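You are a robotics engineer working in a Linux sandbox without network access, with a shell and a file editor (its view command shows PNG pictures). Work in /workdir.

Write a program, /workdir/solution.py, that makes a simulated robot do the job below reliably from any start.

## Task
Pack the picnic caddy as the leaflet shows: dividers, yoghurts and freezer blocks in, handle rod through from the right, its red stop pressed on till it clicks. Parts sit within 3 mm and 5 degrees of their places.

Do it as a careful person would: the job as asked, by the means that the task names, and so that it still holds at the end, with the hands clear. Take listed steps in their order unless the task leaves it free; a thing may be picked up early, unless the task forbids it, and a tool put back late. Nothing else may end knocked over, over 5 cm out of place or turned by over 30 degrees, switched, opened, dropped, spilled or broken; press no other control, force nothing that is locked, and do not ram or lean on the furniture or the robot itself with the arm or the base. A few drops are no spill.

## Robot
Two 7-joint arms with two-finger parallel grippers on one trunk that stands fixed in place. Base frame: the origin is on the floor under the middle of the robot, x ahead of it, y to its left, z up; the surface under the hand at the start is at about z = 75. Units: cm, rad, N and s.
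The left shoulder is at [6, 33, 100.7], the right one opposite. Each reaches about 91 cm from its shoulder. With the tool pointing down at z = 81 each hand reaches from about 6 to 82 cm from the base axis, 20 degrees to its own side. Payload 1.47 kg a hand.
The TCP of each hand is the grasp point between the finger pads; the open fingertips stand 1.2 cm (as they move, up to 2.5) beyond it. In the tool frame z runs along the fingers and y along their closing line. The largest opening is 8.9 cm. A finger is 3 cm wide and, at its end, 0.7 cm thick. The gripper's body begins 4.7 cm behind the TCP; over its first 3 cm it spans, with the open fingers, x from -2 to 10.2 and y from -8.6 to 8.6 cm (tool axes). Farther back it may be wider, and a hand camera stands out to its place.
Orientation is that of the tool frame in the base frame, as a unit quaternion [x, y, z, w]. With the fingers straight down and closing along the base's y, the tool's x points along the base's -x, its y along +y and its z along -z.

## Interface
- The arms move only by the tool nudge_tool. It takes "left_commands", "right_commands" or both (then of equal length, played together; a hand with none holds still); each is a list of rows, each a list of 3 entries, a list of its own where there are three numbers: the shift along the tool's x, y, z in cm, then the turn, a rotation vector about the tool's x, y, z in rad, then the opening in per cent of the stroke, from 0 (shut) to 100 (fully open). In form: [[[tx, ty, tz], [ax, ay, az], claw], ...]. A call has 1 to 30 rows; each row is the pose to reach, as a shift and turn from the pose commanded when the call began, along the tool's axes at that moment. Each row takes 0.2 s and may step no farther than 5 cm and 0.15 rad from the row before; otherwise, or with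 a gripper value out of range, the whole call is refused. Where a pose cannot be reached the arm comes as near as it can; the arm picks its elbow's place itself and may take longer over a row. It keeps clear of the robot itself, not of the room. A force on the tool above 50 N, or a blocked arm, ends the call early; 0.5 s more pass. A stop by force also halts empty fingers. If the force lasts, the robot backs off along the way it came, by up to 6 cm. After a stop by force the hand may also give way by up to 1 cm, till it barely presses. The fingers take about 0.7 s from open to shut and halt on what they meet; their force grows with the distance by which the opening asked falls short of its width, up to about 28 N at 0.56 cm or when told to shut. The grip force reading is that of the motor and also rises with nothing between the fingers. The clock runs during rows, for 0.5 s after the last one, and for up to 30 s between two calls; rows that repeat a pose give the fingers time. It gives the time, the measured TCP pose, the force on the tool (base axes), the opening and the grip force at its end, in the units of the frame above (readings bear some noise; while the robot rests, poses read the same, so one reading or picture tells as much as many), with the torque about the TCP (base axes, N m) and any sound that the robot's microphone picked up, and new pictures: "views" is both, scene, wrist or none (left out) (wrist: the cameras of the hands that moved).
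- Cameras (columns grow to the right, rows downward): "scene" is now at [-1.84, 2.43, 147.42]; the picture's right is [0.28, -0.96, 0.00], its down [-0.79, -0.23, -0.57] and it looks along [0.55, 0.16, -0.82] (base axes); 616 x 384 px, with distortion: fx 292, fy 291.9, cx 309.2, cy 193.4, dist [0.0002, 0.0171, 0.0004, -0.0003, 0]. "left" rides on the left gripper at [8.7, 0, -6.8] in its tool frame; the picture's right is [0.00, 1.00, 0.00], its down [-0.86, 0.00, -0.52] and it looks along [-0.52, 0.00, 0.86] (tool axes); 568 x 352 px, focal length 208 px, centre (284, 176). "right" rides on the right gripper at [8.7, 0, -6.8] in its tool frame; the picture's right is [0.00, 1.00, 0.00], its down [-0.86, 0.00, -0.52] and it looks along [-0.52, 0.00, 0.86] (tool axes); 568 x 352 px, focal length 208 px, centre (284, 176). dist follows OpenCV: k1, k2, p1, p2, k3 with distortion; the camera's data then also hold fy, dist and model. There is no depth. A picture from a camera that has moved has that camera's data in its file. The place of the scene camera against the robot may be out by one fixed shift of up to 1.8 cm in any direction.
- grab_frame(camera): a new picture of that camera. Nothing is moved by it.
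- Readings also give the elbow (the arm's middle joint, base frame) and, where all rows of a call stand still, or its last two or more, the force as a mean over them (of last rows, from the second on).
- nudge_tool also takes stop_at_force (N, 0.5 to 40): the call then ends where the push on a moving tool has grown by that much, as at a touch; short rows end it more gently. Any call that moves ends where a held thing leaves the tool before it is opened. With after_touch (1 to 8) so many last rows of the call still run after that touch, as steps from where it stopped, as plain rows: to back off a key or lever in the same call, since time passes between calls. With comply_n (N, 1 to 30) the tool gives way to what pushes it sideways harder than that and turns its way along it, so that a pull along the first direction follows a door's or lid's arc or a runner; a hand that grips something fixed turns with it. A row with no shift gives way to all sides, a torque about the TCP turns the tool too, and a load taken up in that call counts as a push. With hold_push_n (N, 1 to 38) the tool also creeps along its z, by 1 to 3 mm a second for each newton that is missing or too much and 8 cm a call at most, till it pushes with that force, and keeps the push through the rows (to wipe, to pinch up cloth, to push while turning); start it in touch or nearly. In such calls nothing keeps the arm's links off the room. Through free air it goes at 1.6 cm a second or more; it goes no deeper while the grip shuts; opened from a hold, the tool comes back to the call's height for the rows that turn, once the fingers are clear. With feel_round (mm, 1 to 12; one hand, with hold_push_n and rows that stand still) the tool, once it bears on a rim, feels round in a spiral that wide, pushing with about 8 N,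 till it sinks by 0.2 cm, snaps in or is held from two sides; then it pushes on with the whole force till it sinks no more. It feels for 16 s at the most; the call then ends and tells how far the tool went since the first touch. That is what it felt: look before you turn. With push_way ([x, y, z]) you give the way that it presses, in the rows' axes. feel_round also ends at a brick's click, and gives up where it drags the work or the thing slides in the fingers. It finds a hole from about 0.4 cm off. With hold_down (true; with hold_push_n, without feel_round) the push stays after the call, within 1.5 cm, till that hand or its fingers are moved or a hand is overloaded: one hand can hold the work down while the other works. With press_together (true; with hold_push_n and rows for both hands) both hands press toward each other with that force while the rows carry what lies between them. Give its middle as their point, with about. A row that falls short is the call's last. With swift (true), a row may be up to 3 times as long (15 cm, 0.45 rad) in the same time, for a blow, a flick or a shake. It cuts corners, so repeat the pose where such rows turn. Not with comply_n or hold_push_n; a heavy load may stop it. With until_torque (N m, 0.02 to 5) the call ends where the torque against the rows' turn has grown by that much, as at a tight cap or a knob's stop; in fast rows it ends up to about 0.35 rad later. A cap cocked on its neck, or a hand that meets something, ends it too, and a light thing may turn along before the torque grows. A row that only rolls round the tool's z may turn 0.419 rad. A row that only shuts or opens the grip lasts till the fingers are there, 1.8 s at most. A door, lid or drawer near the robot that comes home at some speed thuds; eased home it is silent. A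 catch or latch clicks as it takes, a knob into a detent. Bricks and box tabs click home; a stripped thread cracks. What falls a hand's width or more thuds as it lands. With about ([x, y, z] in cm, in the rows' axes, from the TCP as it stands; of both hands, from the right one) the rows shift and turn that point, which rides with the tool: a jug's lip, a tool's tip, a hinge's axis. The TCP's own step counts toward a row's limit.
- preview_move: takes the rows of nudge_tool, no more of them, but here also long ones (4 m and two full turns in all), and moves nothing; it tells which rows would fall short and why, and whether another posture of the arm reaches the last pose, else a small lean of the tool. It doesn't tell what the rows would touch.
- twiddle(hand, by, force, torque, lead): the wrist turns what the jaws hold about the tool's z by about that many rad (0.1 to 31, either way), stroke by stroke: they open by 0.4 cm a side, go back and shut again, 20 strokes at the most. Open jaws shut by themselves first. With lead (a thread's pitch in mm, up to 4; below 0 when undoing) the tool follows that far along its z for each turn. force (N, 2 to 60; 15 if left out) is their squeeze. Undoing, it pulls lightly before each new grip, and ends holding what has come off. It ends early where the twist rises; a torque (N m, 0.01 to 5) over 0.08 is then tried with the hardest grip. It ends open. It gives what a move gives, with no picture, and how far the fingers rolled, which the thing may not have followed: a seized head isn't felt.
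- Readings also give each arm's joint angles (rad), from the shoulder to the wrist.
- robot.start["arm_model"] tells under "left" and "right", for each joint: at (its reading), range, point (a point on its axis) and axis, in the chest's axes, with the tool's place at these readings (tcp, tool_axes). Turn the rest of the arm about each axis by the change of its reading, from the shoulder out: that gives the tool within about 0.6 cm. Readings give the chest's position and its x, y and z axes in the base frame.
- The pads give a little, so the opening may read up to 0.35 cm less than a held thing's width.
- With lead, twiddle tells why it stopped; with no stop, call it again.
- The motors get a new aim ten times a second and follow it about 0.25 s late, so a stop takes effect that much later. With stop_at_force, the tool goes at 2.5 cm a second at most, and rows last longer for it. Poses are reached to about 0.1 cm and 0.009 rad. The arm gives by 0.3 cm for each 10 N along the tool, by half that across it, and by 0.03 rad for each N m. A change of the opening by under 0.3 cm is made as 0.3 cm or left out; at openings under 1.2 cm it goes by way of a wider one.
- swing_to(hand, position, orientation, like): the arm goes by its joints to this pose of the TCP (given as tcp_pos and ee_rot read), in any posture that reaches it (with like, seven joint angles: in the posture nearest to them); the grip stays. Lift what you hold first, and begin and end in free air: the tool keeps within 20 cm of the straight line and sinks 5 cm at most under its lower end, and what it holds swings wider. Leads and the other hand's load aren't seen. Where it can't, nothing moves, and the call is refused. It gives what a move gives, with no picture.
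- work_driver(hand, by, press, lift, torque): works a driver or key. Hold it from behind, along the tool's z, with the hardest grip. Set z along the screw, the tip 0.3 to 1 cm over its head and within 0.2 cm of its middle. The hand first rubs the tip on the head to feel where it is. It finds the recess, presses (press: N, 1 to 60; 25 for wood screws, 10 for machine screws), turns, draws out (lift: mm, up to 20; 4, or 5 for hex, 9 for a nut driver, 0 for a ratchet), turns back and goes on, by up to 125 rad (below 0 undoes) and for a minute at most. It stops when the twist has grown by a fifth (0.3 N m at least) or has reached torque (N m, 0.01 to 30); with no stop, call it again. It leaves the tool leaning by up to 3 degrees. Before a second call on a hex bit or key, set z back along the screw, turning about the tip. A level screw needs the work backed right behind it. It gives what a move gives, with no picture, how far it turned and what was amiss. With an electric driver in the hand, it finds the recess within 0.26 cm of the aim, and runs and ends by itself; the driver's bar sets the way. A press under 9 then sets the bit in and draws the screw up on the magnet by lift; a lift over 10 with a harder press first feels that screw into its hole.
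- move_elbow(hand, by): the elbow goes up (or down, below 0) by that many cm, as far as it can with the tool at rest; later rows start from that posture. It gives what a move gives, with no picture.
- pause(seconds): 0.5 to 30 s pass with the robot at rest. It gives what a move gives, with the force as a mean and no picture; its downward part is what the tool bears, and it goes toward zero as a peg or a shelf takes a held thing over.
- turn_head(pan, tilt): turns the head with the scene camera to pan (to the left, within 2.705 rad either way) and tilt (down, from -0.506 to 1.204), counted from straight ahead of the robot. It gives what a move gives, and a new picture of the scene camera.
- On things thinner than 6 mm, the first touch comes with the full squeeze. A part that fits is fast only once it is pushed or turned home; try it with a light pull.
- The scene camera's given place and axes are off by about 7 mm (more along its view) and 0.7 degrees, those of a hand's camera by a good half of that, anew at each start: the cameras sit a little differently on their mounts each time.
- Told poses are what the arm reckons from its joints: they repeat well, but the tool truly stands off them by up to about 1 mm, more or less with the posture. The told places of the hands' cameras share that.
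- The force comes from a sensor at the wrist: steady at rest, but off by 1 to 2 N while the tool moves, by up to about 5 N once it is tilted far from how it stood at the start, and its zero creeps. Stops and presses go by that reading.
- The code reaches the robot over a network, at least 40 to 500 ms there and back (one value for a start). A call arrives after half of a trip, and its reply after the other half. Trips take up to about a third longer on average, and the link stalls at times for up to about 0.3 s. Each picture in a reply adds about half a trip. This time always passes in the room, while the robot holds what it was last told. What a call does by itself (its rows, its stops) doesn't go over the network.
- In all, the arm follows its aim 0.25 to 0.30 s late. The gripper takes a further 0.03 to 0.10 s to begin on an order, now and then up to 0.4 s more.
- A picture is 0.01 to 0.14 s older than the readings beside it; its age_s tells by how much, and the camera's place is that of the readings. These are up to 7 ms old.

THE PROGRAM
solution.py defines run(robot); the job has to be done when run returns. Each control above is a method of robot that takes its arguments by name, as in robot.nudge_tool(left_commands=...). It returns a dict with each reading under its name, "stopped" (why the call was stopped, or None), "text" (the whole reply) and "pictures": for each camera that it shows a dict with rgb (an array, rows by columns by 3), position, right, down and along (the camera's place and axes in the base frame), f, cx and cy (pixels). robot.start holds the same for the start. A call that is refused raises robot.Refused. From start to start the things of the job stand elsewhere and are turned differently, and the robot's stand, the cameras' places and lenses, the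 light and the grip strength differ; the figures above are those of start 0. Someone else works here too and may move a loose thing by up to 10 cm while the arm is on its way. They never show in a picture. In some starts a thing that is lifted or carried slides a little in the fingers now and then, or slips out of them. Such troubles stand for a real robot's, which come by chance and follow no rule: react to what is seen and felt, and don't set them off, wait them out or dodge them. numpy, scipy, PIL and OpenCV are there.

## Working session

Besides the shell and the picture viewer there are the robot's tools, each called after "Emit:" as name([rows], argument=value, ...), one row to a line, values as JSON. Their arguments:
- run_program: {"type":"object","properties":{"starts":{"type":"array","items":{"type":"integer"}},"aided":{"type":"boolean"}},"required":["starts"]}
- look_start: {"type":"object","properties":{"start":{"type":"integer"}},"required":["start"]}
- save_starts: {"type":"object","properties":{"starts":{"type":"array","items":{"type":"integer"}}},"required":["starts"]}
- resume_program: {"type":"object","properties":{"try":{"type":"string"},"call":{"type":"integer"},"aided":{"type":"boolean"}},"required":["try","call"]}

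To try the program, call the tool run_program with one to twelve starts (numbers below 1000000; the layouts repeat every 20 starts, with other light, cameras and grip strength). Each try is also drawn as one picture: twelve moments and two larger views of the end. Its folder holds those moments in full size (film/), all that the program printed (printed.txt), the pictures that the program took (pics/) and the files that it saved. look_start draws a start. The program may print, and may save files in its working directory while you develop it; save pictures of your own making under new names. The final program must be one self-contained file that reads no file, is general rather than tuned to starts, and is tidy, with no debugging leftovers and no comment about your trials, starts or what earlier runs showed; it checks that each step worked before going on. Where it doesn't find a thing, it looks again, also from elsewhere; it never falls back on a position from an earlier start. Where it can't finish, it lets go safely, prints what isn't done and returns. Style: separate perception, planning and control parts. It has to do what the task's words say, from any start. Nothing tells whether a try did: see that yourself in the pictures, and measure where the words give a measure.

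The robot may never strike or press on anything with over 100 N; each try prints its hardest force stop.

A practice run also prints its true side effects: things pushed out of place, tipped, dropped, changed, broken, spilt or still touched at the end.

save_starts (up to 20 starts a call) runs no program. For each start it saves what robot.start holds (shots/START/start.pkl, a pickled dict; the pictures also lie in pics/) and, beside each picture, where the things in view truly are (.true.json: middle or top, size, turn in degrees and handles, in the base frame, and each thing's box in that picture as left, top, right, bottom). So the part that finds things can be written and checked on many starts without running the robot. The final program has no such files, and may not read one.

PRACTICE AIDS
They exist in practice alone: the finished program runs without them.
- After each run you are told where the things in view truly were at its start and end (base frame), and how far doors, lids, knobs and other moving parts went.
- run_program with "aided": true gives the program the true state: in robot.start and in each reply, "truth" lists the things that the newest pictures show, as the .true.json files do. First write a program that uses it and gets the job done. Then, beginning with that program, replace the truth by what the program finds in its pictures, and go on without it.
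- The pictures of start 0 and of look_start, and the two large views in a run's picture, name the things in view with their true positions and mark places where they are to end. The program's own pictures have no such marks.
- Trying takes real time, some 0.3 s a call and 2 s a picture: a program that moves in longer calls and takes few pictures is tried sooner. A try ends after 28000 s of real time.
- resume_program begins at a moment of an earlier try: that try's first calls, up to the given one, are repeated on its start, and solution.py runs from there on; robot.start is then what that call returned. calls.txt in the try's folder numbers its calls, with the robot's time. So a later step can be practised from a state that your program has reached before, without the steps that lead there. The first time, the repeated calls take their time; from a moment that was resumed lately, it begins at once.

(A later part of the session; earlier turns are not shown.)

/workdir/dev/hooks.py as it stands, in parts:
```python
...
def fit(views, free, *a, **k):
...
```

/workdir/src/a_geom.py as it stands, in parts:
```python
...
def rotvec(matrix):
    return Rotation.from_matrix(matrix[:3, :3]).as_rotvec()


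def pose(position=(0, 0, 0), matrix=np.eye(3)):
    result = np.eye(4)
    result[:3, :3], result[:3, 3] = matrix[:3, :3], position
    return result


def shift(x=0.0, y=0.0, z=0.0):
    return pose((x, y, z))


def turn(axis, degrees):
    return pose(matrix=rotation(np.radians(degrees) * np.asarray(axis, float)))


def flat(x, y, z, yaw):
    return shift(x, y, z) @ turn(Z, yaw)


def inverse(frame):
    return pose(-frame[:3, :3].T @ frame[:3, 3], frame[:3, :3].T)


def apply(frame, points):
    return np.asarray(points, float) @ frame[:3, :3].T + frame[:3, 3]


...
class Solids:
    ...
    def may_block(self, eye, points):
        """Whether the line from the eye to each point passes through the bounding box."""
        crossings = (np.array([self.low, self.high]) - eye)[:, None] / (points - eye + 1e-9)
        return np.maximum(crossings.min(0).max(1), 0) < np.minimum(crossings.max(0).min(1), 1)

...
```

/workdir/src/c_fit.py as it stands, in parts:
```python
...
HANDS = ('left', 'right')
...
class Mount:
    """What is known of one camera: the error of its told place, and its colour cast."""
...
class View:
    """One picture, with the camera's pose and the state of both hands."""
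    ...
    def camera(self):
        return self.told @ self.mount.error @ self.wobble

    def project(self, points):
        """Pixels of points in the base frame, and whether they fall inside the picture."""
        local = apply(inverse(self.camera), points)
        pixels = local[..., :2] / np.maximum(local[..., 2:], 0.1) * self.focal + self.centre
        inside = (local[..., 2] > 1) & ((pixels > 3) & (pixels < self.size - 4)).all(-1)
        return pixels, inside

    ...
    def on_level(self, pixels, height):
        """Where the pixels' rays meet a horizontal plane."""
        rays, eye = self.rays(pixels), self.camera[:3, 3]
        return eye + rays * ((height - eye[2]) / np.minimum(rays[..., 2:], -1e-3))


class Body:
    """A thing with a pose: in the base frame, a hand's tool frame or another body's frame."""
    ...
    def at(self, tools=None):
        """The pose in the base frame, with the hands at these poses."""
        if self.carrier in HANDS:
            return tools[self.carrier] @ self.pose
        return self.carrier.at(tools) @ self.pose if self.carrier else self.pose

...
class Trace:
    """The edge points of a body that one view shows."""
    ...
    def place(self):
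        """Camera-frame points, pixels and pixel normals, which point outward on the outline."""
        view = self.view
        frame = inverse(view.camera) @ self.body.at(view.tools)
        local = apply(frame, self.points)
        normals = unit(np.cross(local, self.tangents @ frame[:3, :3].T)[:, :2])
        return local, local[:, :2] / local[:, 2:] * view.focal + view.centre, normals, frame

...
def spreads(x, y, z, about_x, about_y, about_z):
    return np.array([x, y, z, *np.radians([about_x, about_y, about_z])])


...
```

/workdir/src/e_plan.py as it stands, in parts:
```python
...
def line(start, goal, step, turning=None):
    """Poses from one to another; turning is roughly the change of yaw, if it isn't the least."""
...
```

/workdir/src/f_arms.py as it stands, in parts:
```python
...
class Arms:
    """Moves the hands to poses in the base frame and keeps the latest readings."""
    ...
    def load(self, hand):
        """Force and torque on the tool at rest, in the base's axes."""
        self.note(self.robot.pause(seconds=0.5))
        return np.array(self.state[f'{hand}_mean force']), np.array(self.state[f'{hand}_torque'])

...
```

View /workdir/m0.png

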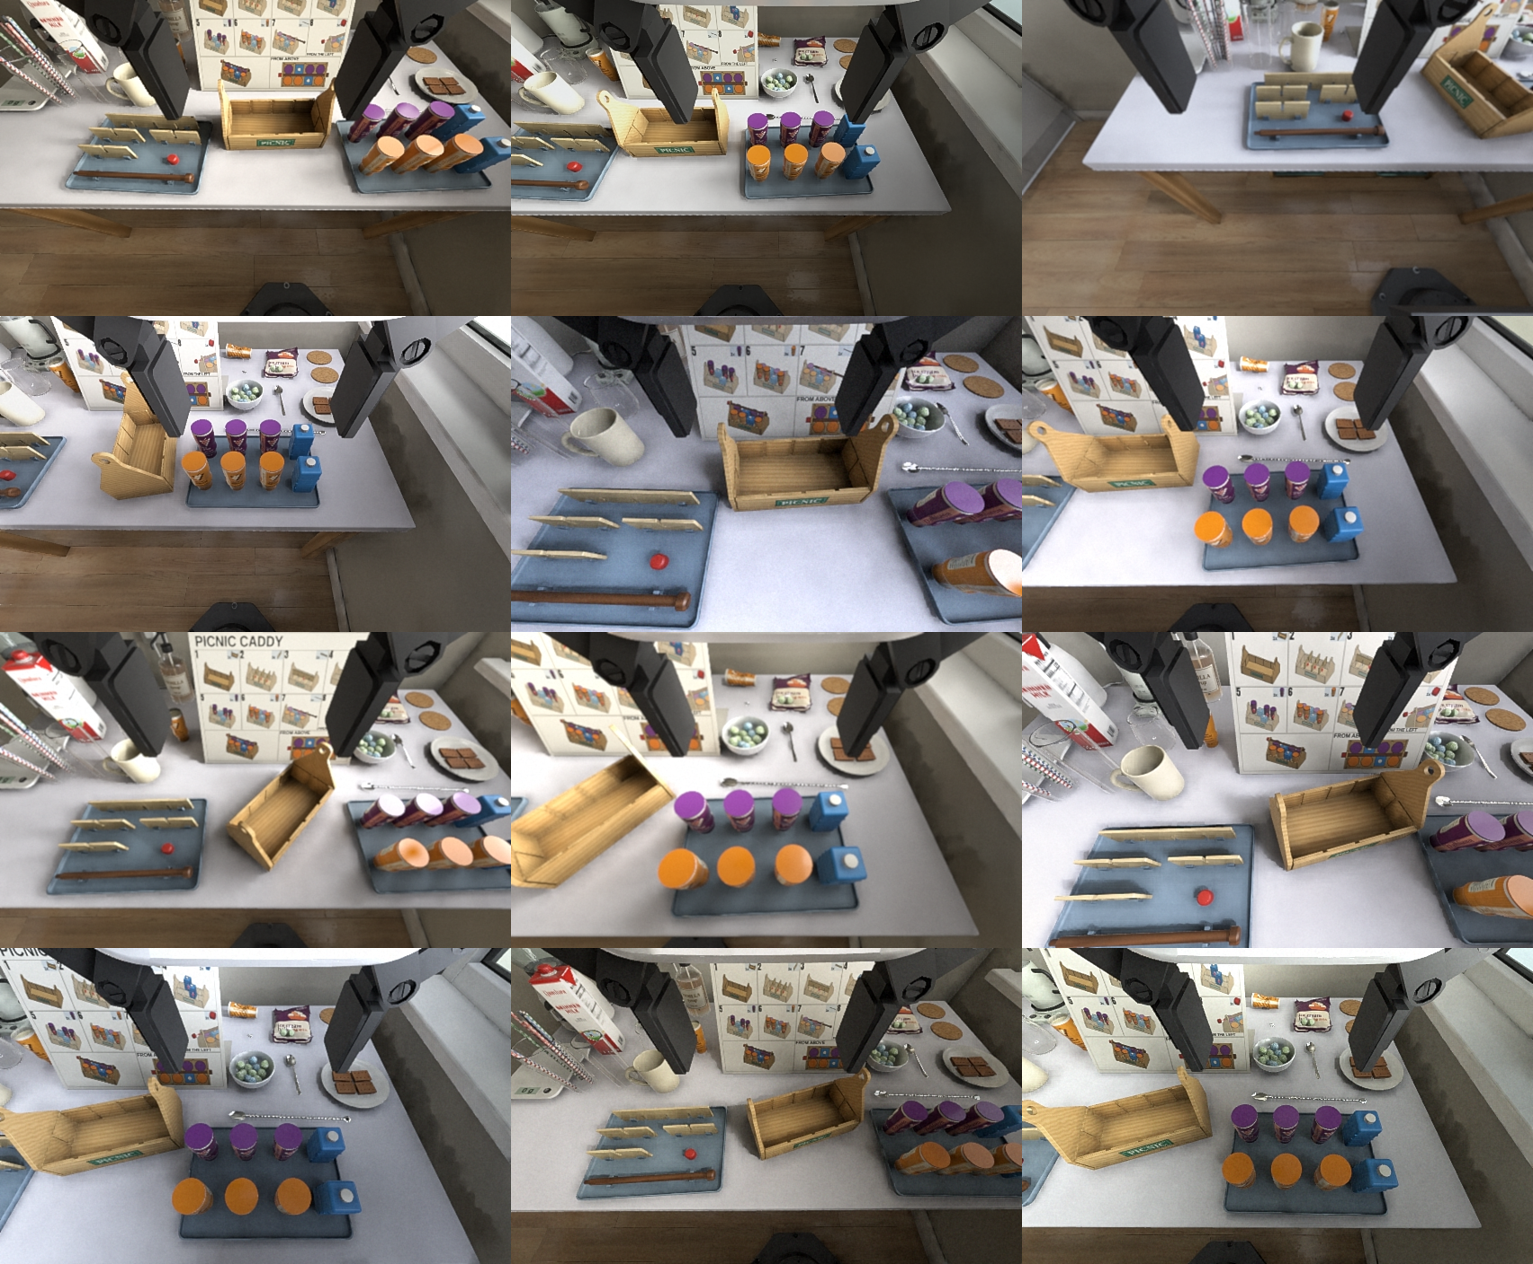

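```bash
cd /workdir && cat > dev/lib1.py <<'EOF'
import glob, json, pickle, sys, time
exec(''.join(open(f).read() for f in sorted(glob.glob('/workdir/src/*.py'))))
np.set_printoptions(precision=2, suppress=True, linewidth=200)
KINDS = {'picnic caddy': 'caddy', 'short divider': 'short divider', 'long divider': 'long divider', 'freezer block': 'freezer block',
         'grape yoghurt': 'grape yoghurt', 'orange yoghurt': 'orange yoghurt', 'handle rod': 'rod', 'red end stop': 'stop'}
def true_bodies(s):
    T = json.load(open(f'/workdir/shots/{s % 20}/pics/000_scene.true.json'))['things']
    L = [t for t in T if 'long div' in t['name']][0]; I = [t for t in T if 'sealed' in t['name'] or 'freezer' in t['name']]
    B = [Body('tray', flat(*L['centre'][:2], 75, L['yaw']) @ shift(y=-8)), Body('tray', flat(*np.mean([t['centre'][:2] for t in I], 0), 75, I[0]['yaw']))]
    for t in T:
        k = [v for n, v in KINDS.items() if n in t['name']]
        if k:
            c = list(t['centre'])
            if k[0] == 'caddy': c[2] = 75
            B.append(Body(k[0], flat(*c, t['yaw']) if k[0] != 'rod' else flat(*c, L['yaw']) @ turn(Y, 90)))
    return B
def new_mounts():
    m = {hand: Mount(spreads(0.4, 0.4, 0.5, 0.6, 0.6, 0.6)) for hand in HANDS}
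    m['scene'] = Mount(spreads(1.2, 1.2, 1.2, 0.8, 0.8, 0.8)); return m
def start_views(s, mounts):
    st = pickle.load(open(f'/workdir/shots/{s}/start.pkl', 'rb'))
    class R: start = st
    a = Arms(R)
    return [View(c, st['pictures'][c], mounts[c], a.tools, a.openings) for c in ('scene', 'left', 'right')], a
def load_view(f, mounts, with_error=False):
    d = pickle.load(open(f, 'rb'))
    t = d['told']
    pic = dict(rgb=cv2.imdecode(d['rgb'], 1), position=t[:3, 3], right=t[:3, 0], down=t[:3, 1], along=t[:3, 2], f=d['focal'][0], fy=d['focal'][1], cx=d['centre'][0] + .5, cy=d['centre'][1] + .5)
    if with_error: mounts[d['cam']].error = d['error']
    v = View(d['cam'], pic, mounts[d['cam']], d['tools'], d['openings']); v.d = d
    return v
def labels(view, bodies, step=2):
    """ray cast: index of body per sampled pixel, and the hit point in the body's frame"""
    px = np.stack(np.meshgrid(np.arange(0, view.size[0], step), np.arange(0, view.size[1], step)), -1)
    rays = view.rays(px.reshape(-1, 2)); eye = view.camera[:3, 3]
    best = np.full(len(rays), 1e9); lab = np.full(len(rays), -1); hit = np.zeros((len(rays), 3))
    for i, (sol, fr) in enumerate([(b.shape, b.at(view.tools)) for b in bodies] + view.grippers):
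        back = inverse(fr); e = apply(back, eye); r = rays @ back[:3, :3].T
        idx = np.nonzero(sol.may_block(e, e + 200 * r))[0]
        if not len(idx): continue
        rate = (r[idx].astype('f4') @ sol.normals).reshape(len(idx), *sol.planes.shape[:2]); rate[rate == 0] = 1e-9
        cr = -(sol.planes[..., :3] @ e + sol.planes[..., 3]) / rate
        en = np.where(rate < 0, cr, 0).max(2); lv = np.where(rate > 0, cr, 1e9).min(2)
        t = np.where(lv > en, en, 1e9).min(1); w = t < best[idx]
        best[idx[w]] = t[w]; lab[idx[w]] = i if i < len(bodies) else -2; hit[idx[w]] = e + r[idx[w]] * t[w, None]
    return lab.reshape(px.shape[:2]), hit.reshape(*px.shape[:2], 3), px
def draw(view, bodies, s=2):
    im = cv2.resize(view.rgb[..., ::-1], None, fx=s, fy=s, interpolation=cv2.INTER_CUBIC).copy()
    for b in bodies:
        t = Trace(view, b, [o for o in bodies if o is not b])
        if len(t.points):
            for p in t.place()[1]: cv2.circle(im, tuple(np.round(((p + .5) * s - .5) * 8).astype(int)), 6, (0, 255, 0), -1, cv2.LINE_AA, 3)
    return im if view.name == 'scene' else im[::-1, ::-1]
EOF
cat > dev/c1.py <<'EOF'
exec(open('/workdir/dev/lib1.py').read())
out = []
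for s in range(20):
    M = new_mounts(); V, a = start_views(s, M); B = true_bodies(s)
    for v in V:
        tight = spreads(.04, .04, .04, .1, .1, .4)
        fit([v], {b: tight for b in B}, [], [v.mount], (12, 8, 5, 3, 2))
        lab, hit, px = labels(v, B, 1 if v.name == 'scene' else 2)
        rgb = v.rgb[px[..., 1], px[..., 0]]
        P = v.on_level(px, 75)
        t0, t1 = B[0].pose[:3, 3], B[1].pose[:3, 3]
        table = (lab == -1) & (abs(P[..., 0] - (t0[0] + t1[0]) / 2) < 11) & (P[..., 1] < t0[1] + 20) & (P[..., 1] > t1[1] - 18)
        lab[table] = 99
        D = {}
        for i in np.unique(lab):
            if i == -1: continue
            m = cv2.erode((lab == i).astype('u1'), np.ones((3, 3))) > 0
            k = 'table' if i == 99 else 'gripper' if i == -2 else B[i].kind
            D.setdefault(k, []).append(np.c_[rgb[m], hit[m]])
        out.append((s, v.name, {k: np.vstack(x) for k, x in D.items()}, v.mount.error))
        print(s, v.name, v.mount.error[:3, 3], np.degrees(rotvec(v.mount.error)), np.median(out[-1][2]['table'][:, :3], 0), np.round([b.support for b in B], 1), flush=True)
pickle.dump(out, open('/workdir/dev/colours.pkl', 'wb'))
EOF
time python dev/c1.py
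```

```text
0 scene [ 0.23 -0.13  0.04] [-0.39  0.    0.05] [98. 94. 91.] [1.  1.  0.9 0.9 1.  0.9 0.5 1.  0.9 0.9 0.9 0.9 1.  1.  1.  0.9 1. ]
0 left [-0.06  0.05 -0.06] [ 0.21 -0.07 -0.14] [130. 124. 119.] [0.8 0.7 1.  1.  0.9 0.9 0.8 1.  0.8 0.8 0.9 1.  0.9 1.  0.9 0.  1. ]
0 right [ 0.2  -0.14 -0.06] [ 0.24 -0.03 -0.09] [145. 138. 131.] [1.  0.5 1.  0.  0.9 0.  1.  1.  1.  1.  1.  1.  1.  0.9 1.  0.9 0. ]
1 scene [ 0.14  0.72 -0.92] [ 0.18 -0.34 -0.63] [126. 123. 117.] [0.9 1.  1.  1.  1.  0.9 0.8 1.  1.  0.9 1.  0.9 1.  1.  1.  1.  1. ]
1 left [-0.03  0.58  0.71] [ 0.09  0.16 -0.1 ] [184. 177. 168.] [0.9 0.5 0.9 0.9 0.9 0.9 0.9 1.  0.8 0.7 0.  0.  0.8 0.  0.  0.  1. ]
1 right [ 0.22 -0.29 -0.26] [ 0.13 -0.21 -0.38] [176. 167. 158.] [0.  0.5 1.  0.  0.  0.  0.  0.  0.9 0.9 0.9 0.9 0.9 1.  1.  0.8 0. ]
2 scene [ 0.81  0.81 -0.46] [ 0.24  0.23 -0.19] [196. 190. 187.] [0.8 1.  0.9 0.9 1.  0.9 0.9 1.  1.  1.  1.  0.9 1.  1.  1.  1.  1. ]
2 left [0.13 0.11 0.04] [ 0.34  0.43 -0.18] [223. 217. 211.] [0.9 0.8 1.  1.  0.9 1.  0.7 1.  0.7 0.9 1.  1.  0.9 0.9 0.9 1.  0.9]
2 right [0.15 0.11 0.03] [-0.03 -0.11 -0.08] [206. 206. 204.] [1.  0.9 1.  1.  1.  1.  0.7 1.  1.  0.9 1.  0.9 1.  1.  1.  1.  1. ]
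3 scene [-0.29 -0.44 -0.23] [ 0.18  0.14 -0.65] [132. 121. 117.] [0.9 1.  0.9 0.9 1.  0.9 0.7 1.  0.9 0.9 0.9 0.9 1.  1.  1.  1.  1. ]
3 left [ 0.15 -0.18 -0.1 ] [0.03 0.24 0.14] [199. 200. 203.] [0.7 0.9 1.  1.  1.  1.  0.6 1.  0.8 0.9 0.9 1.  0.9 1.  1.  0.9 1. ]
3 right [ 0.01  0.01 -0.53] [-0.09  0.12  0.45] [221. 205. 201.] [0.9 0.9 1.  0.  1.  0.  1.  1.  1.  0.9 0.9 0.9 0.9 0.9 1.  1.  1. ]
4 scene [-0.63 -0.75  0.12] [ 0.67 -0.56  0.43] [102. 100. 104.] [0.8 1.  1.  0.9 1.  0.9 0.9 1.  1.  1.  1.  0.9 1.  1.  1.  0.9 1. ]
4 left [-0.15 -0.22  0.88] [ 0.04  0.02 -0.21] [163. 164. 176.] [0.9 0.  0.9 1.  0.9 1.  0.7 1.  0.  0.  0.  0.  0.  0.  0.  0.  0.9]
4 right [ 0.31 -0.06 -0.33] [-0.28  0.17 -0.22] [174. 171. 179.] [1.  1.  1.  0.  1.  0.  1.  1.  0.9 1.  1.  1.  1.  1.  1.  0.9 1. ]
5 scene [-0.5  -0.79  0.69] [ 0.52 -0.04  0.15] [113. 117. 122.] [0.7 0.9 0.8 1.  1.  1.  0.5 1.  1.  0.9 0.9 0.9 1.  1.  1.  1.  1. ]
5 left [-0.24  0.03 -0.05] [-0.14  0.48  0.15] [159. 170. 181.] [0.6 0.4 1.  1.  0.9 1.  0.9 1.  0.8 0.9 0.9 1.  0.9 0.9 0.  0.  1. ]
5 right [ 0.    0.34 -0.61] [-0.3  -0.61  0.28] [139. 141. 148.] [0.9 0.5 1.  0.  0.9 0.  1.  1.  1.  0.9 0.9 1.  1.  1.  1.  1.  1. ]
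6 scene [-1.69  0.01 -0.67] [ 0.38 -0.55  0.47] [188. 198. 218.] [0.8 1.  0.9 0.9 1.  0.9 0.7 1.  0.9 0.9 0.9 0.8 1.  1.  1.  0.9 1. ]
6 left [-0.12  0.15 -0.5 ] [0.43 0.02 0.38] [213. 218. 240.] [0.6 0.5 1.  0.9 0.9 0.8 1.  1.  0.9 0.8 0.  0.  0.8 0.  0.  0.  1. ]
6 right [ 0.2  -0.16  0.36] [ 0.37 -0.06  0.24] [242. 240. 251.] [1.  0.9 1.  0.  1.  0.  1.  0.  1.  0.9 1.  0.9 1.  1.  0.9 1.  0. ]
7 scene [-0.92  0.66  0.66] [ 0.48 -0.27 -0.26] [176. 186. 185.] [0.7 1.  0.9 0.8 1.  0.9 0.8 1.  1.  1.  1.  0.9 1.  1.  1.  1.  1. ]
7 left [-0.38 -0.1  -0.51] [-0.01  0.33  0.19] [206. 205. 208.] [0.9 0.6 1.  1.  0.9 0.9 0.6 1.  0.8 0.8 0.9 0.  0.8 0.9 1.  0.  1. ]
7 right [-0.06 -0.39 -1.36] [-0.12  0.26 -0.35] [223. 231. 240.] [1.  0.9 1.  1.  1.  1.  0.7 1.  1.  1.  0.9 0.9 0.9 1.  1.  1.  1. ]
8 scene [-1.25  0.45  0.4 ] [0.07 0.45 0.21] [93. 88. 84.] [0.9 1.  0.9 0.9 1.  0.9 0.8 1.  0.9 0.9 1.  0.9 1.  1.  1.  0.9 1. ]
8 left [-0.04  0.46 -0.2 ] [-0.06 -0.06  0.32] [140. 134. 132.] [0.9 0.6 1.  1.  1.  1.  0.3 1.  0.9 0.9 0.9 1.  1.  1.  0.9 0.  1. ]
8 right [-0.47 -0.1   0.03] [-0.07 -0.27 -0.06] [197. 193. 191.] [0.6 0.6 1.  0.  0.7 0.  1.  0.  0.8 0.9 0.9 1.  0.9 1.  0.9 0.9 0. ]
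9 scene [-0.91  0.06 -0.3 ] [-0.72 -0.11  0.08] [139. 135. 136.] [0.8 1.  0.9 1.  1.  1.  0.9 1.  0.9 1.  1.  0.9 1.  1.  1.  0.9 1. ]
9 left [ 0.16  0.38 -0.39] [-0.27  0.49 -0.14] [190. 182. 182.] [0.7 0.7 1.  1.  1.  1.  0.4 1.  0.9 0.9 1.  1.  0.9 1.  0.8 0.  1. ]
9 right [ 0.21 -0.09  0.23] [ 0.03  0.04 -0.23] [190. 185. 183.] [0.9 0.7 1.  0.  1.  0.  0.4 1.  0.9 1.  0.9 1.  1.  1.  1.  1.  1. ]
10 scene [-0.71 -0.06 -0.68] [-0.57  0.18  0.42] [134. 126. 120.] [0.8 1.  1.  0.9 1.  1.  0.8 1.  1.  1.  1.  0.8 1.  1.  1.  1.  1. ]
10 left [-0.92  0.67  0.56] [-0.17  0.53 -0.08] [167. 163. 163.] [0.7 0.8 0.8 0.8 0.9 0.8 0.6 1.  0.8 0.8 0.9 1.  0.9 0.9 0.9 0.5 0.9]
10 right [-0.02  0.18 -0.09] [-0.13 -0.08 -0.13] [191. 184. 181.] [0.7 0.5 0.9 0.  0.  0.  0.  0.  0.9 1.  1.  0.9 0.9 1.  0.9 0.9 0. ]
11 scene [ 0.53  1.68 -0.61] [ 0.21 -0.28 -0.33] [116. 115. 113.] [0.9 1.  0.9 0.9 1.  0.9 0.7 1.  1.  0.9 0.9 0.9 1.  1.  1.  0.9 1. ]
11 left [ 0.04  0.21 -0.24] [-0.06  0.16 -0.11] [177.5 171.  168. ] [0.8 0.8 1.  1.  1.  0.9 1.  1.  0.9 0.9 1.  0.  1.  0.9 0.  0.  1. ]
11 right [-0.22  0.43  0.49] [-0.36  0.3  -0.36] [183. 172. 165.] [1.  0.4 1.  0.  0.  0.  0.  0.  0.9 0.9 0.9 1.  1.  1.  0.8 0.9 0. ]
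12 scene [-1.56 -0.06 -0.32] [ 1.37 -0.02 -0.04] [123. 118. 115.] [0.8 0.9 0.8 1.  1.  1.  0.8 1.  0.9 1.  0.9 0.9 1.  0.9 1.  0.8 1. ]
12 left [-0.3  -0.26 -0.25] [ 0.02 -0.15 -0.16] [163. 166. 167.] [0.3 0.7 1.  1.  0.9 0.9 0.4 1.  0.8 0.8 1.  1.  0.9 0.9 0.9 0.7 1. ]
12 right [ 0.32 -0.05 -0.29] [ 0.06 -0.01  0.03] [172. 165. 158.] [0.9 0.8 1.  0.  1.  0.  1.  0.  1.  1.  0.9 1.  0.9 1.  0.9 1.  0. ]
13 scene [-0.88  0.58 -0.49] [-0.02  0.08 -0.49] [166. 153. 148.] [0.8 0.9 0.9 0.9 1.  0.9 0.6 1.  1.  0.9 1.  1.  1.  1.  1.  1.  1. ]
13 left [-0.03  0.21 -0.63] [ 0.26  0.14 -0.55] [209. 197. 192.] [0.7 0.4 1.  0.9 1.  0.9 1.  1.  0.9 0.9 0.9 0.  0.9 0.7 0.  0.  1. ]
13 right [-0.26 -0.54 -0.01] [0.34 0.11 0.18] [237. 220. 212.] [0.9 0.9 1.  1.  1.  1.  0.6 1.  1.  0.9 0.9 1.  1.  1.  0.9 1.  1. ]
14 scene [ 0.94  0.23 -1.58] [0.18 0.59 0.23] [155. 144. 136.] [0.9 0.9 1.  1.  0.9 1.  0.5 1.  1.  0.9 0.9 1.  1.  1.  1.  0.9 1. ]
14 left [-0.18 -0.02 -0.4 ] [0.06 0.3  0.38] [171. 161. 153.] [0.7 0.3 1.  0.9 0.7 0.9 0.6 0.  0.9 0.9 0.  0.  0.9 0.  0.  0.  0.7]
14 right [-0.13 -0.25 -0.81] [-0.49 -0.13 -0.18] [181. 169. 157.] [1.  0.5 1.  0.  0.  0.  0.  0.  1.  1.  0.9 1.  0.9 0.9 1.  0.9 0. ]
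15 scene [-0.   -0.94 -0.62] [ 0.61  0.4  -0.9 ] [84. 85. 91.] [0.9 0.8 0.9 0.9 1.  0.9 0.8 1.  0.9 0.9 1.  0.9 1.  1.  0.9 0.9 1. ]
15 left [-0.72  0.24 -0.66] [ 0.29  0.2  -0.24] [147. 141. 142.] [0.7 0.8 0.9 1.  0.9 0.9 0.6 1.  0.9 0.9 0.9 0.  0.9 1.  0.  0.  1. ]
15 right [ 0.16 -0.03 -0.62] [ 0.06  0.48 -0.02] [168. 164. 164.] [1.  0.9 1.  0.9 1.  1.  0.7 1.  1.  1.  0.9 1.  1.  1.  1.  1.  1. ]
16 scene [-0.72  1.    0.2 ] [ 0.19 -0.28 -0.12] [118. 123. 131.] [0.9 1.  1.  1.  1.  1.  0.4 1.  0.9 0.9 1.  0.9 1.  1.  1.  1.  1. ]
16 left [-0.11 -0.62 -0.05] [ 0.66 -0.25  0.1 ] [151. 155. 163.] [0.9 0.5 0.9 0.9 1.  0.9 0.9 0.  0.9 0.8 0.  0.  0.9 0.  0.  0.  1. ]
16 right [-0.32 -0.35  0.34] [-0.   -0.41  0.05] [128. 129. 133.] [0.  0.7 0.9 0.  0.  0.  0.  0.  1.  1.  1.  0.9 0.  0.  0.  1.  0. ]
17 scene [-1.39  0.72 -2.03] [0.21 0.21 0.65] [127. 127. 132.] [0.9 1.  0.9 1.  1.  0.9 0.7 1.  0.7 0.9 1.  1.  1.  1.  1.  0.9 1. ]
17 left [ 0.12 -0.11 -0.06] [-0.43 -0.28  0.36] [200. 199. 209.] [0.5 0.5 0.9 0.6 0.7 0.6 0.7 0.6 0.8 0.7 0.  0.  0.7 0.  0.  0.  0.7]
17 right [ 0.04  0.09 -0.43] [-0.13 -0.26  0.12] [180. 184. 197.] [1.  0.5 1.  0.  0.9 0.  0.  0.  0.8 0.9 0.9 1.  0.9 0.8 0.9 0.9 0. ]
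18 scene [ 0.92 -0.25 -0.35] [ 0.67  0.14 -0.48] [128. 123. 122.] [1.  0.9 1.  0.9 1.  0.9 0.5 1.  0.9 1.  0.9 0.9 1.  1.  0.9 0.9 1. ]
18 left [ 0.21  0.12 -0.24] [ 0.19 -0.09 -0.25] [180. 176. 177.] [0.7 0.5 0.9 1.  0.9 0.9 0.3 1.  0.8 0.8 0.9 1.  0.9 0.9 0.9 0.  1. ]
18 right [-0.05  0.3   0.87] [0.13 0.15 0.22] [219. 209. 207.] [0.  0.8 1.  0.  0.  0.  0.  0.  1.  0.9 0.9 0.9 1.  0.8 0.9 1.  0. ]
19 scene [-0.77  0.42 -0.12] [ 0.92 -0.02 -0.78] [98. 92. 88.] [0.8 0.9 0.9 1.  1.  0.9 0.8 1.  0.9 0.9 1.  0.9 1.  0.9 1.  0.8 1. ]
19 left [-0.22  0.31 -0.46] [-0.07  0.37  0.23] [154. 150. 145.] [0.6 0.8 1.  1.  1.  1.  0.4 1.  0.9 0.9 0.9 1.  1.  1.  0.9 0.9 1. ]
19 right [ 0.21  0.2  -0.54] [-0.02 -0.04 -0.2 ] [182. 184. 182.] [1.  0.8 1.  0.  0.  0.  0.  1.  1.  1.  0.9 1.  1.  0.9 1.  1.  0. ]
real	0m40.294s
user	1m18.220s
sys	0m0.964s
```

```bash
cd /workdir && cat > dev/c2.py <<'EOF'
exec(open('/workdir/dev/lib1.py').read())
ims=[]
for s,c in ((8,1),(18,1),(5,2),(11,2)):
    M = new_mounts(); V, a = start_views(s, M); B = true_bodies(s); v=V[c]
    tight = spreads(.04, .04, .04, .1, .1, .4)
    fit([v], {b: tight for b in B}, [], [v.mount], (12, 8, 5, 3, 2))
    im=draw(v,B,3); p=v.project(B[c-1].pose[:3,3]+3*Z)[0]; p=((v.size-p)*3).astype(int)
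    im=np.pad(im,((400,400),(400,400),(0,0)))
    ims.append(im[p[1]+400-280:p[1]+400+280,p[0]:p[0]+800])
cv2.imwrite('m0.png',np.vstack([np.hstack(ims[:2]),np.hstack(ims[2:])]))
EOF
python dev/c2.py
```

```text
(no output)
```

View /workdir/m0.png

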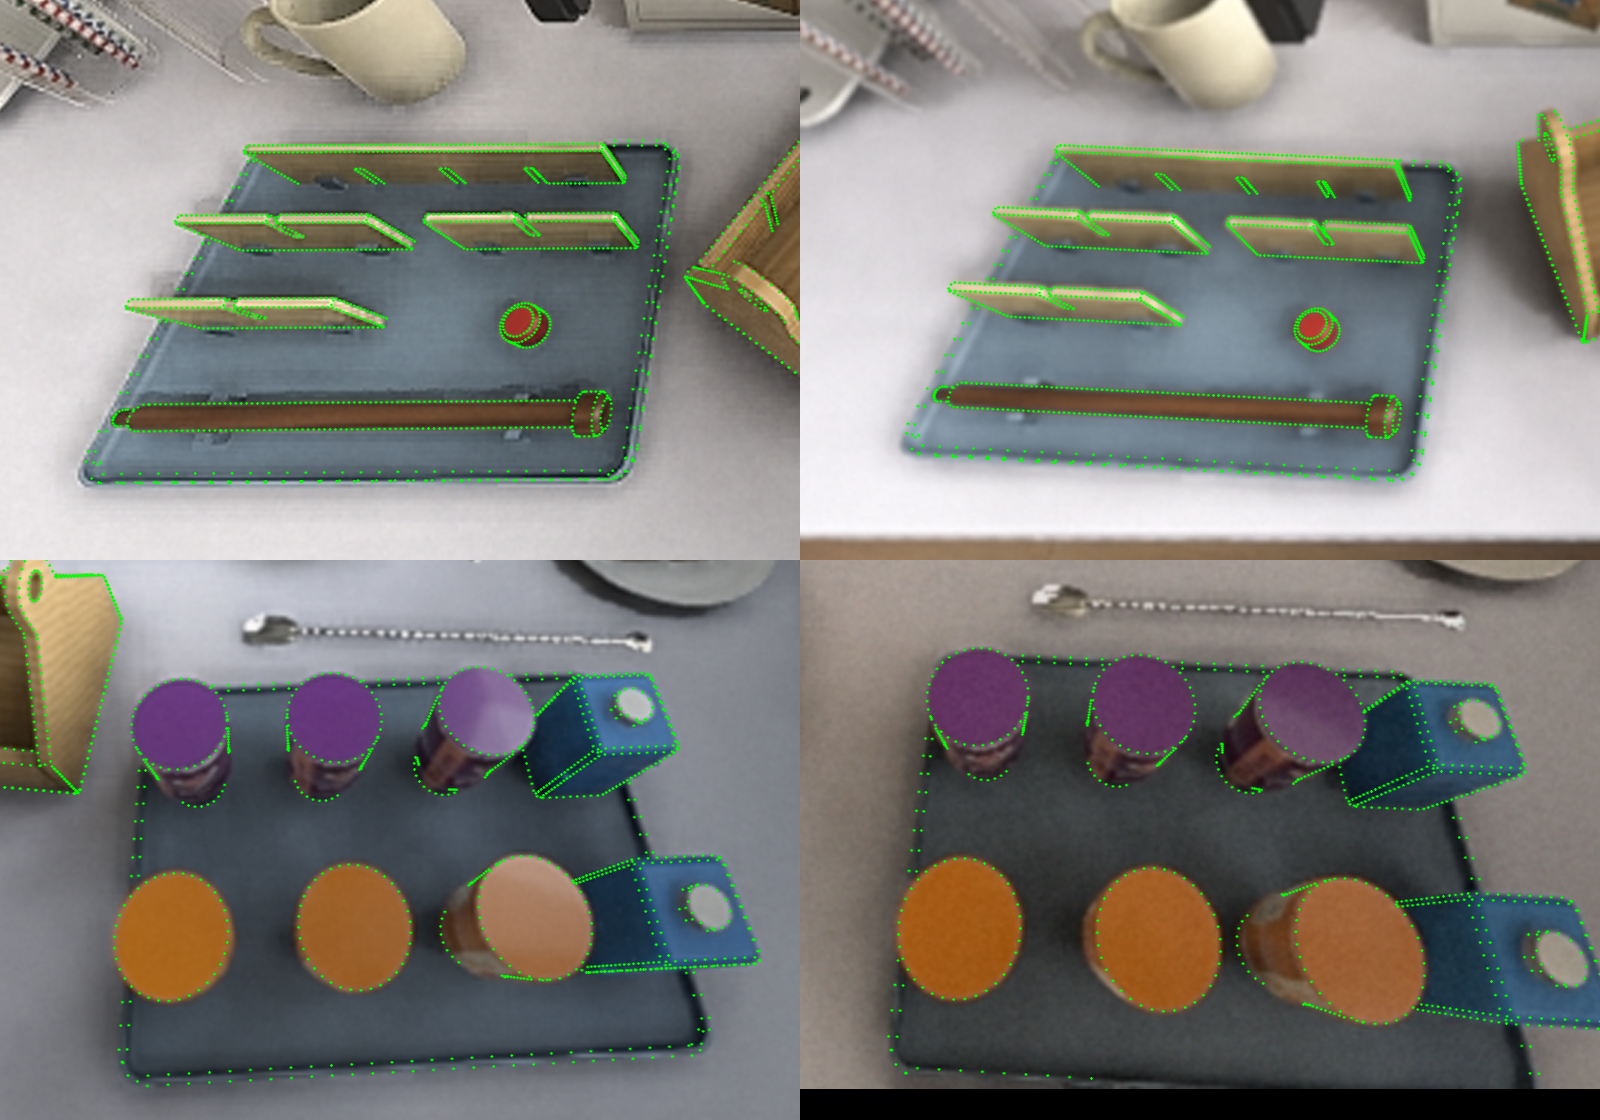

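```bash
cd /workdir && cat > dev/c3.py <<'EOF'
import pickle, numpy as np, cv2
np.set_printoptions(precision=2, suppress=True, linewidth=200)
out=pickle.load(open('/workdir/dev/colours.pkl','rb'))
F={}
rng=np.random.default_rng(0)
for s,c,D,_ in out:
    w=np.median(D['table'][:,:3],0)
    for k,x in D.items():
        if k=='caddy':
            rgb=x[:,:3]/w
            g=(rgb[:,1]>rgb[:,0]*1.1)&(abs(x[:,4]+6.24)<.05)
            if g.sum()>20: F.setdefault('label',[]).append(np.c_[x[g,:3]/w,x[g,3:]])
            x=x[~g]
        if len(x)>400: x=x[rng.choice(len(x),400,replace=False)]
        k={'short divider':'divider','long divider':'divider'}.get(k,k)
        F.setdefault(k,[]).append(np.c_[x[:,:3]/w,x[:,3:]])
F={k:np.vstack(v) for k,v in F.items()}
print(np.percentile(F['label'][:,3:],[1,5,50,95,99],axis=0))
def feat(c):
    l=np.log(c+0.08)
    return np.c_[l[:,0]-l[:,1],l[:,2]-l[:,1],l.mean(1)]
pickle.dump(F,open('/workdir/dev/feat.pkl','wb'))
im=np.full((900,1800,3),255,'u1')
cols={'table':(160,160,160),'tray':(200,200,0),'caddy':(0,160,200),'divider':(0,255,255),'rod':(0,40,110),'grape yoghurt':(160,0,160),'orange yoghurt':(0,120,255),'freezer block':(255,0,0),'stop':(0,0,255),'gripper':(0,0,0),'label':(0,200,0)}
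P=[]
for k,x in F.items():
    f=feat(x[:,:3]); print(k,len(f),np.percentile(f,[5,25,50,75,95],axis=0).T.round(2).tolist())
    for p in f[rng.choice(len(f),2500)]: P.append((p,cols[k]))
for i in rng.permutation(len(P)):
    p,c=P[i]
    cv2.circle(im,(int(380+p[0]*330),int(380-p[1]*330)),1,c,-1)
    cv2.circle(im,(int(1450+p[1]*330),int(200-p[2]*330)),1,c,-1)
cv2.line(im,(380,0),(380,900),(0,0,0));cv2.line(im,(0,380),(900,380),(0,0,0))
cv2.imwrite('m0.png',im)
EOF
python dev/c3.py
```

```text
[[-4.34 -6.24  1.87]
 [-3.96 -6.24  2.02]
 [ 0.03 -6.24  3.08]
 [ 3.99 -6.24  4.09]
 [ 4.35 -6.24  4.28]]
gripper 24000 [[-0.04, -0.02, -0.0, 0.02, 0.06], [-0.1, -0.05, -0.03, -0.01, 0.02], [-1.67, -1.13, -0.72, -0.0, 0.68]]
tray 24000 [[-0.16, -0.13, -0.12, -0.1, -0.06], [0.02, 0.05, 0.07, 0.08, 0.1], [-1.03, -0.76, -0.55, -0.34, -0.1]]
caddy 24000 [[0.12, 0.18, 0.21, 0.24, 0.29], [-0.54, -0.44, -0.4, -0.36, -0.3], [-1.32, -0.75, -0.46, -0.25, 0.07]]
divider 28984 [[0.04, 0.07, 0.09, 0.1, 0.12], [-0.31, -0.28, -0.26, -0.23, -0.16], [-0.77, -0.54, -0.39, -0.22, 0.05]]
rod 7959 [[0.21, 0.26, 0.29, 0.31, 0.34], [-0.35, -0.31, -0.28, -0.24, -0.17], [-1.05, -0.88, -0.76, -0.65, -0.49]]
grape yoghurt 23480 [[0.1, 0.27, 0.4, 0.5, 0.62], [-0.08, 0.09, 0.26, 0.52, 0.66], [-1.48, -1.02, -0.64, -0.39, 0.03]]
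freezer block 18057 [[-0.68, -0.56, -0.46, -0.35, -0.03], [-0.0, 0.23, 0.27, 0.31, 0.36], [-1.39, -1.11, -0.85, -0.5, 0.01]]
orange yoghurt 22993 [[0.07, 0.23, 0.37, 0.45, 0.49], [-1.11, -0.86, -0.55, -0.28, -0.13], [-1.04, -0.7, -0.5, -0.34, 0.11]]
stop 1123 [[0.64, 0.81, 0.89, 0.96, 1.02], [-0.17, -0.13, -0.1, -0.07, -0.02], [-1.07, -0.73, -0.63, -0.49, -0.25]]
table 24000 [[-0.02, -0.01, 0.0, 0.01, 0.02], [-0.03, -0.01, -0.0, 0.01, 0.02], [-0.39, -0.08, 0.08, 0.16, 0.3]]
label 3090 [[-0.36, -0.23, -0.17, -0.13, -0.09], [-0.36, -0.27, -0.22, -0.17, -0.13], [-1.11, -0.9, -0.73, -0.55, -0.3]]
```

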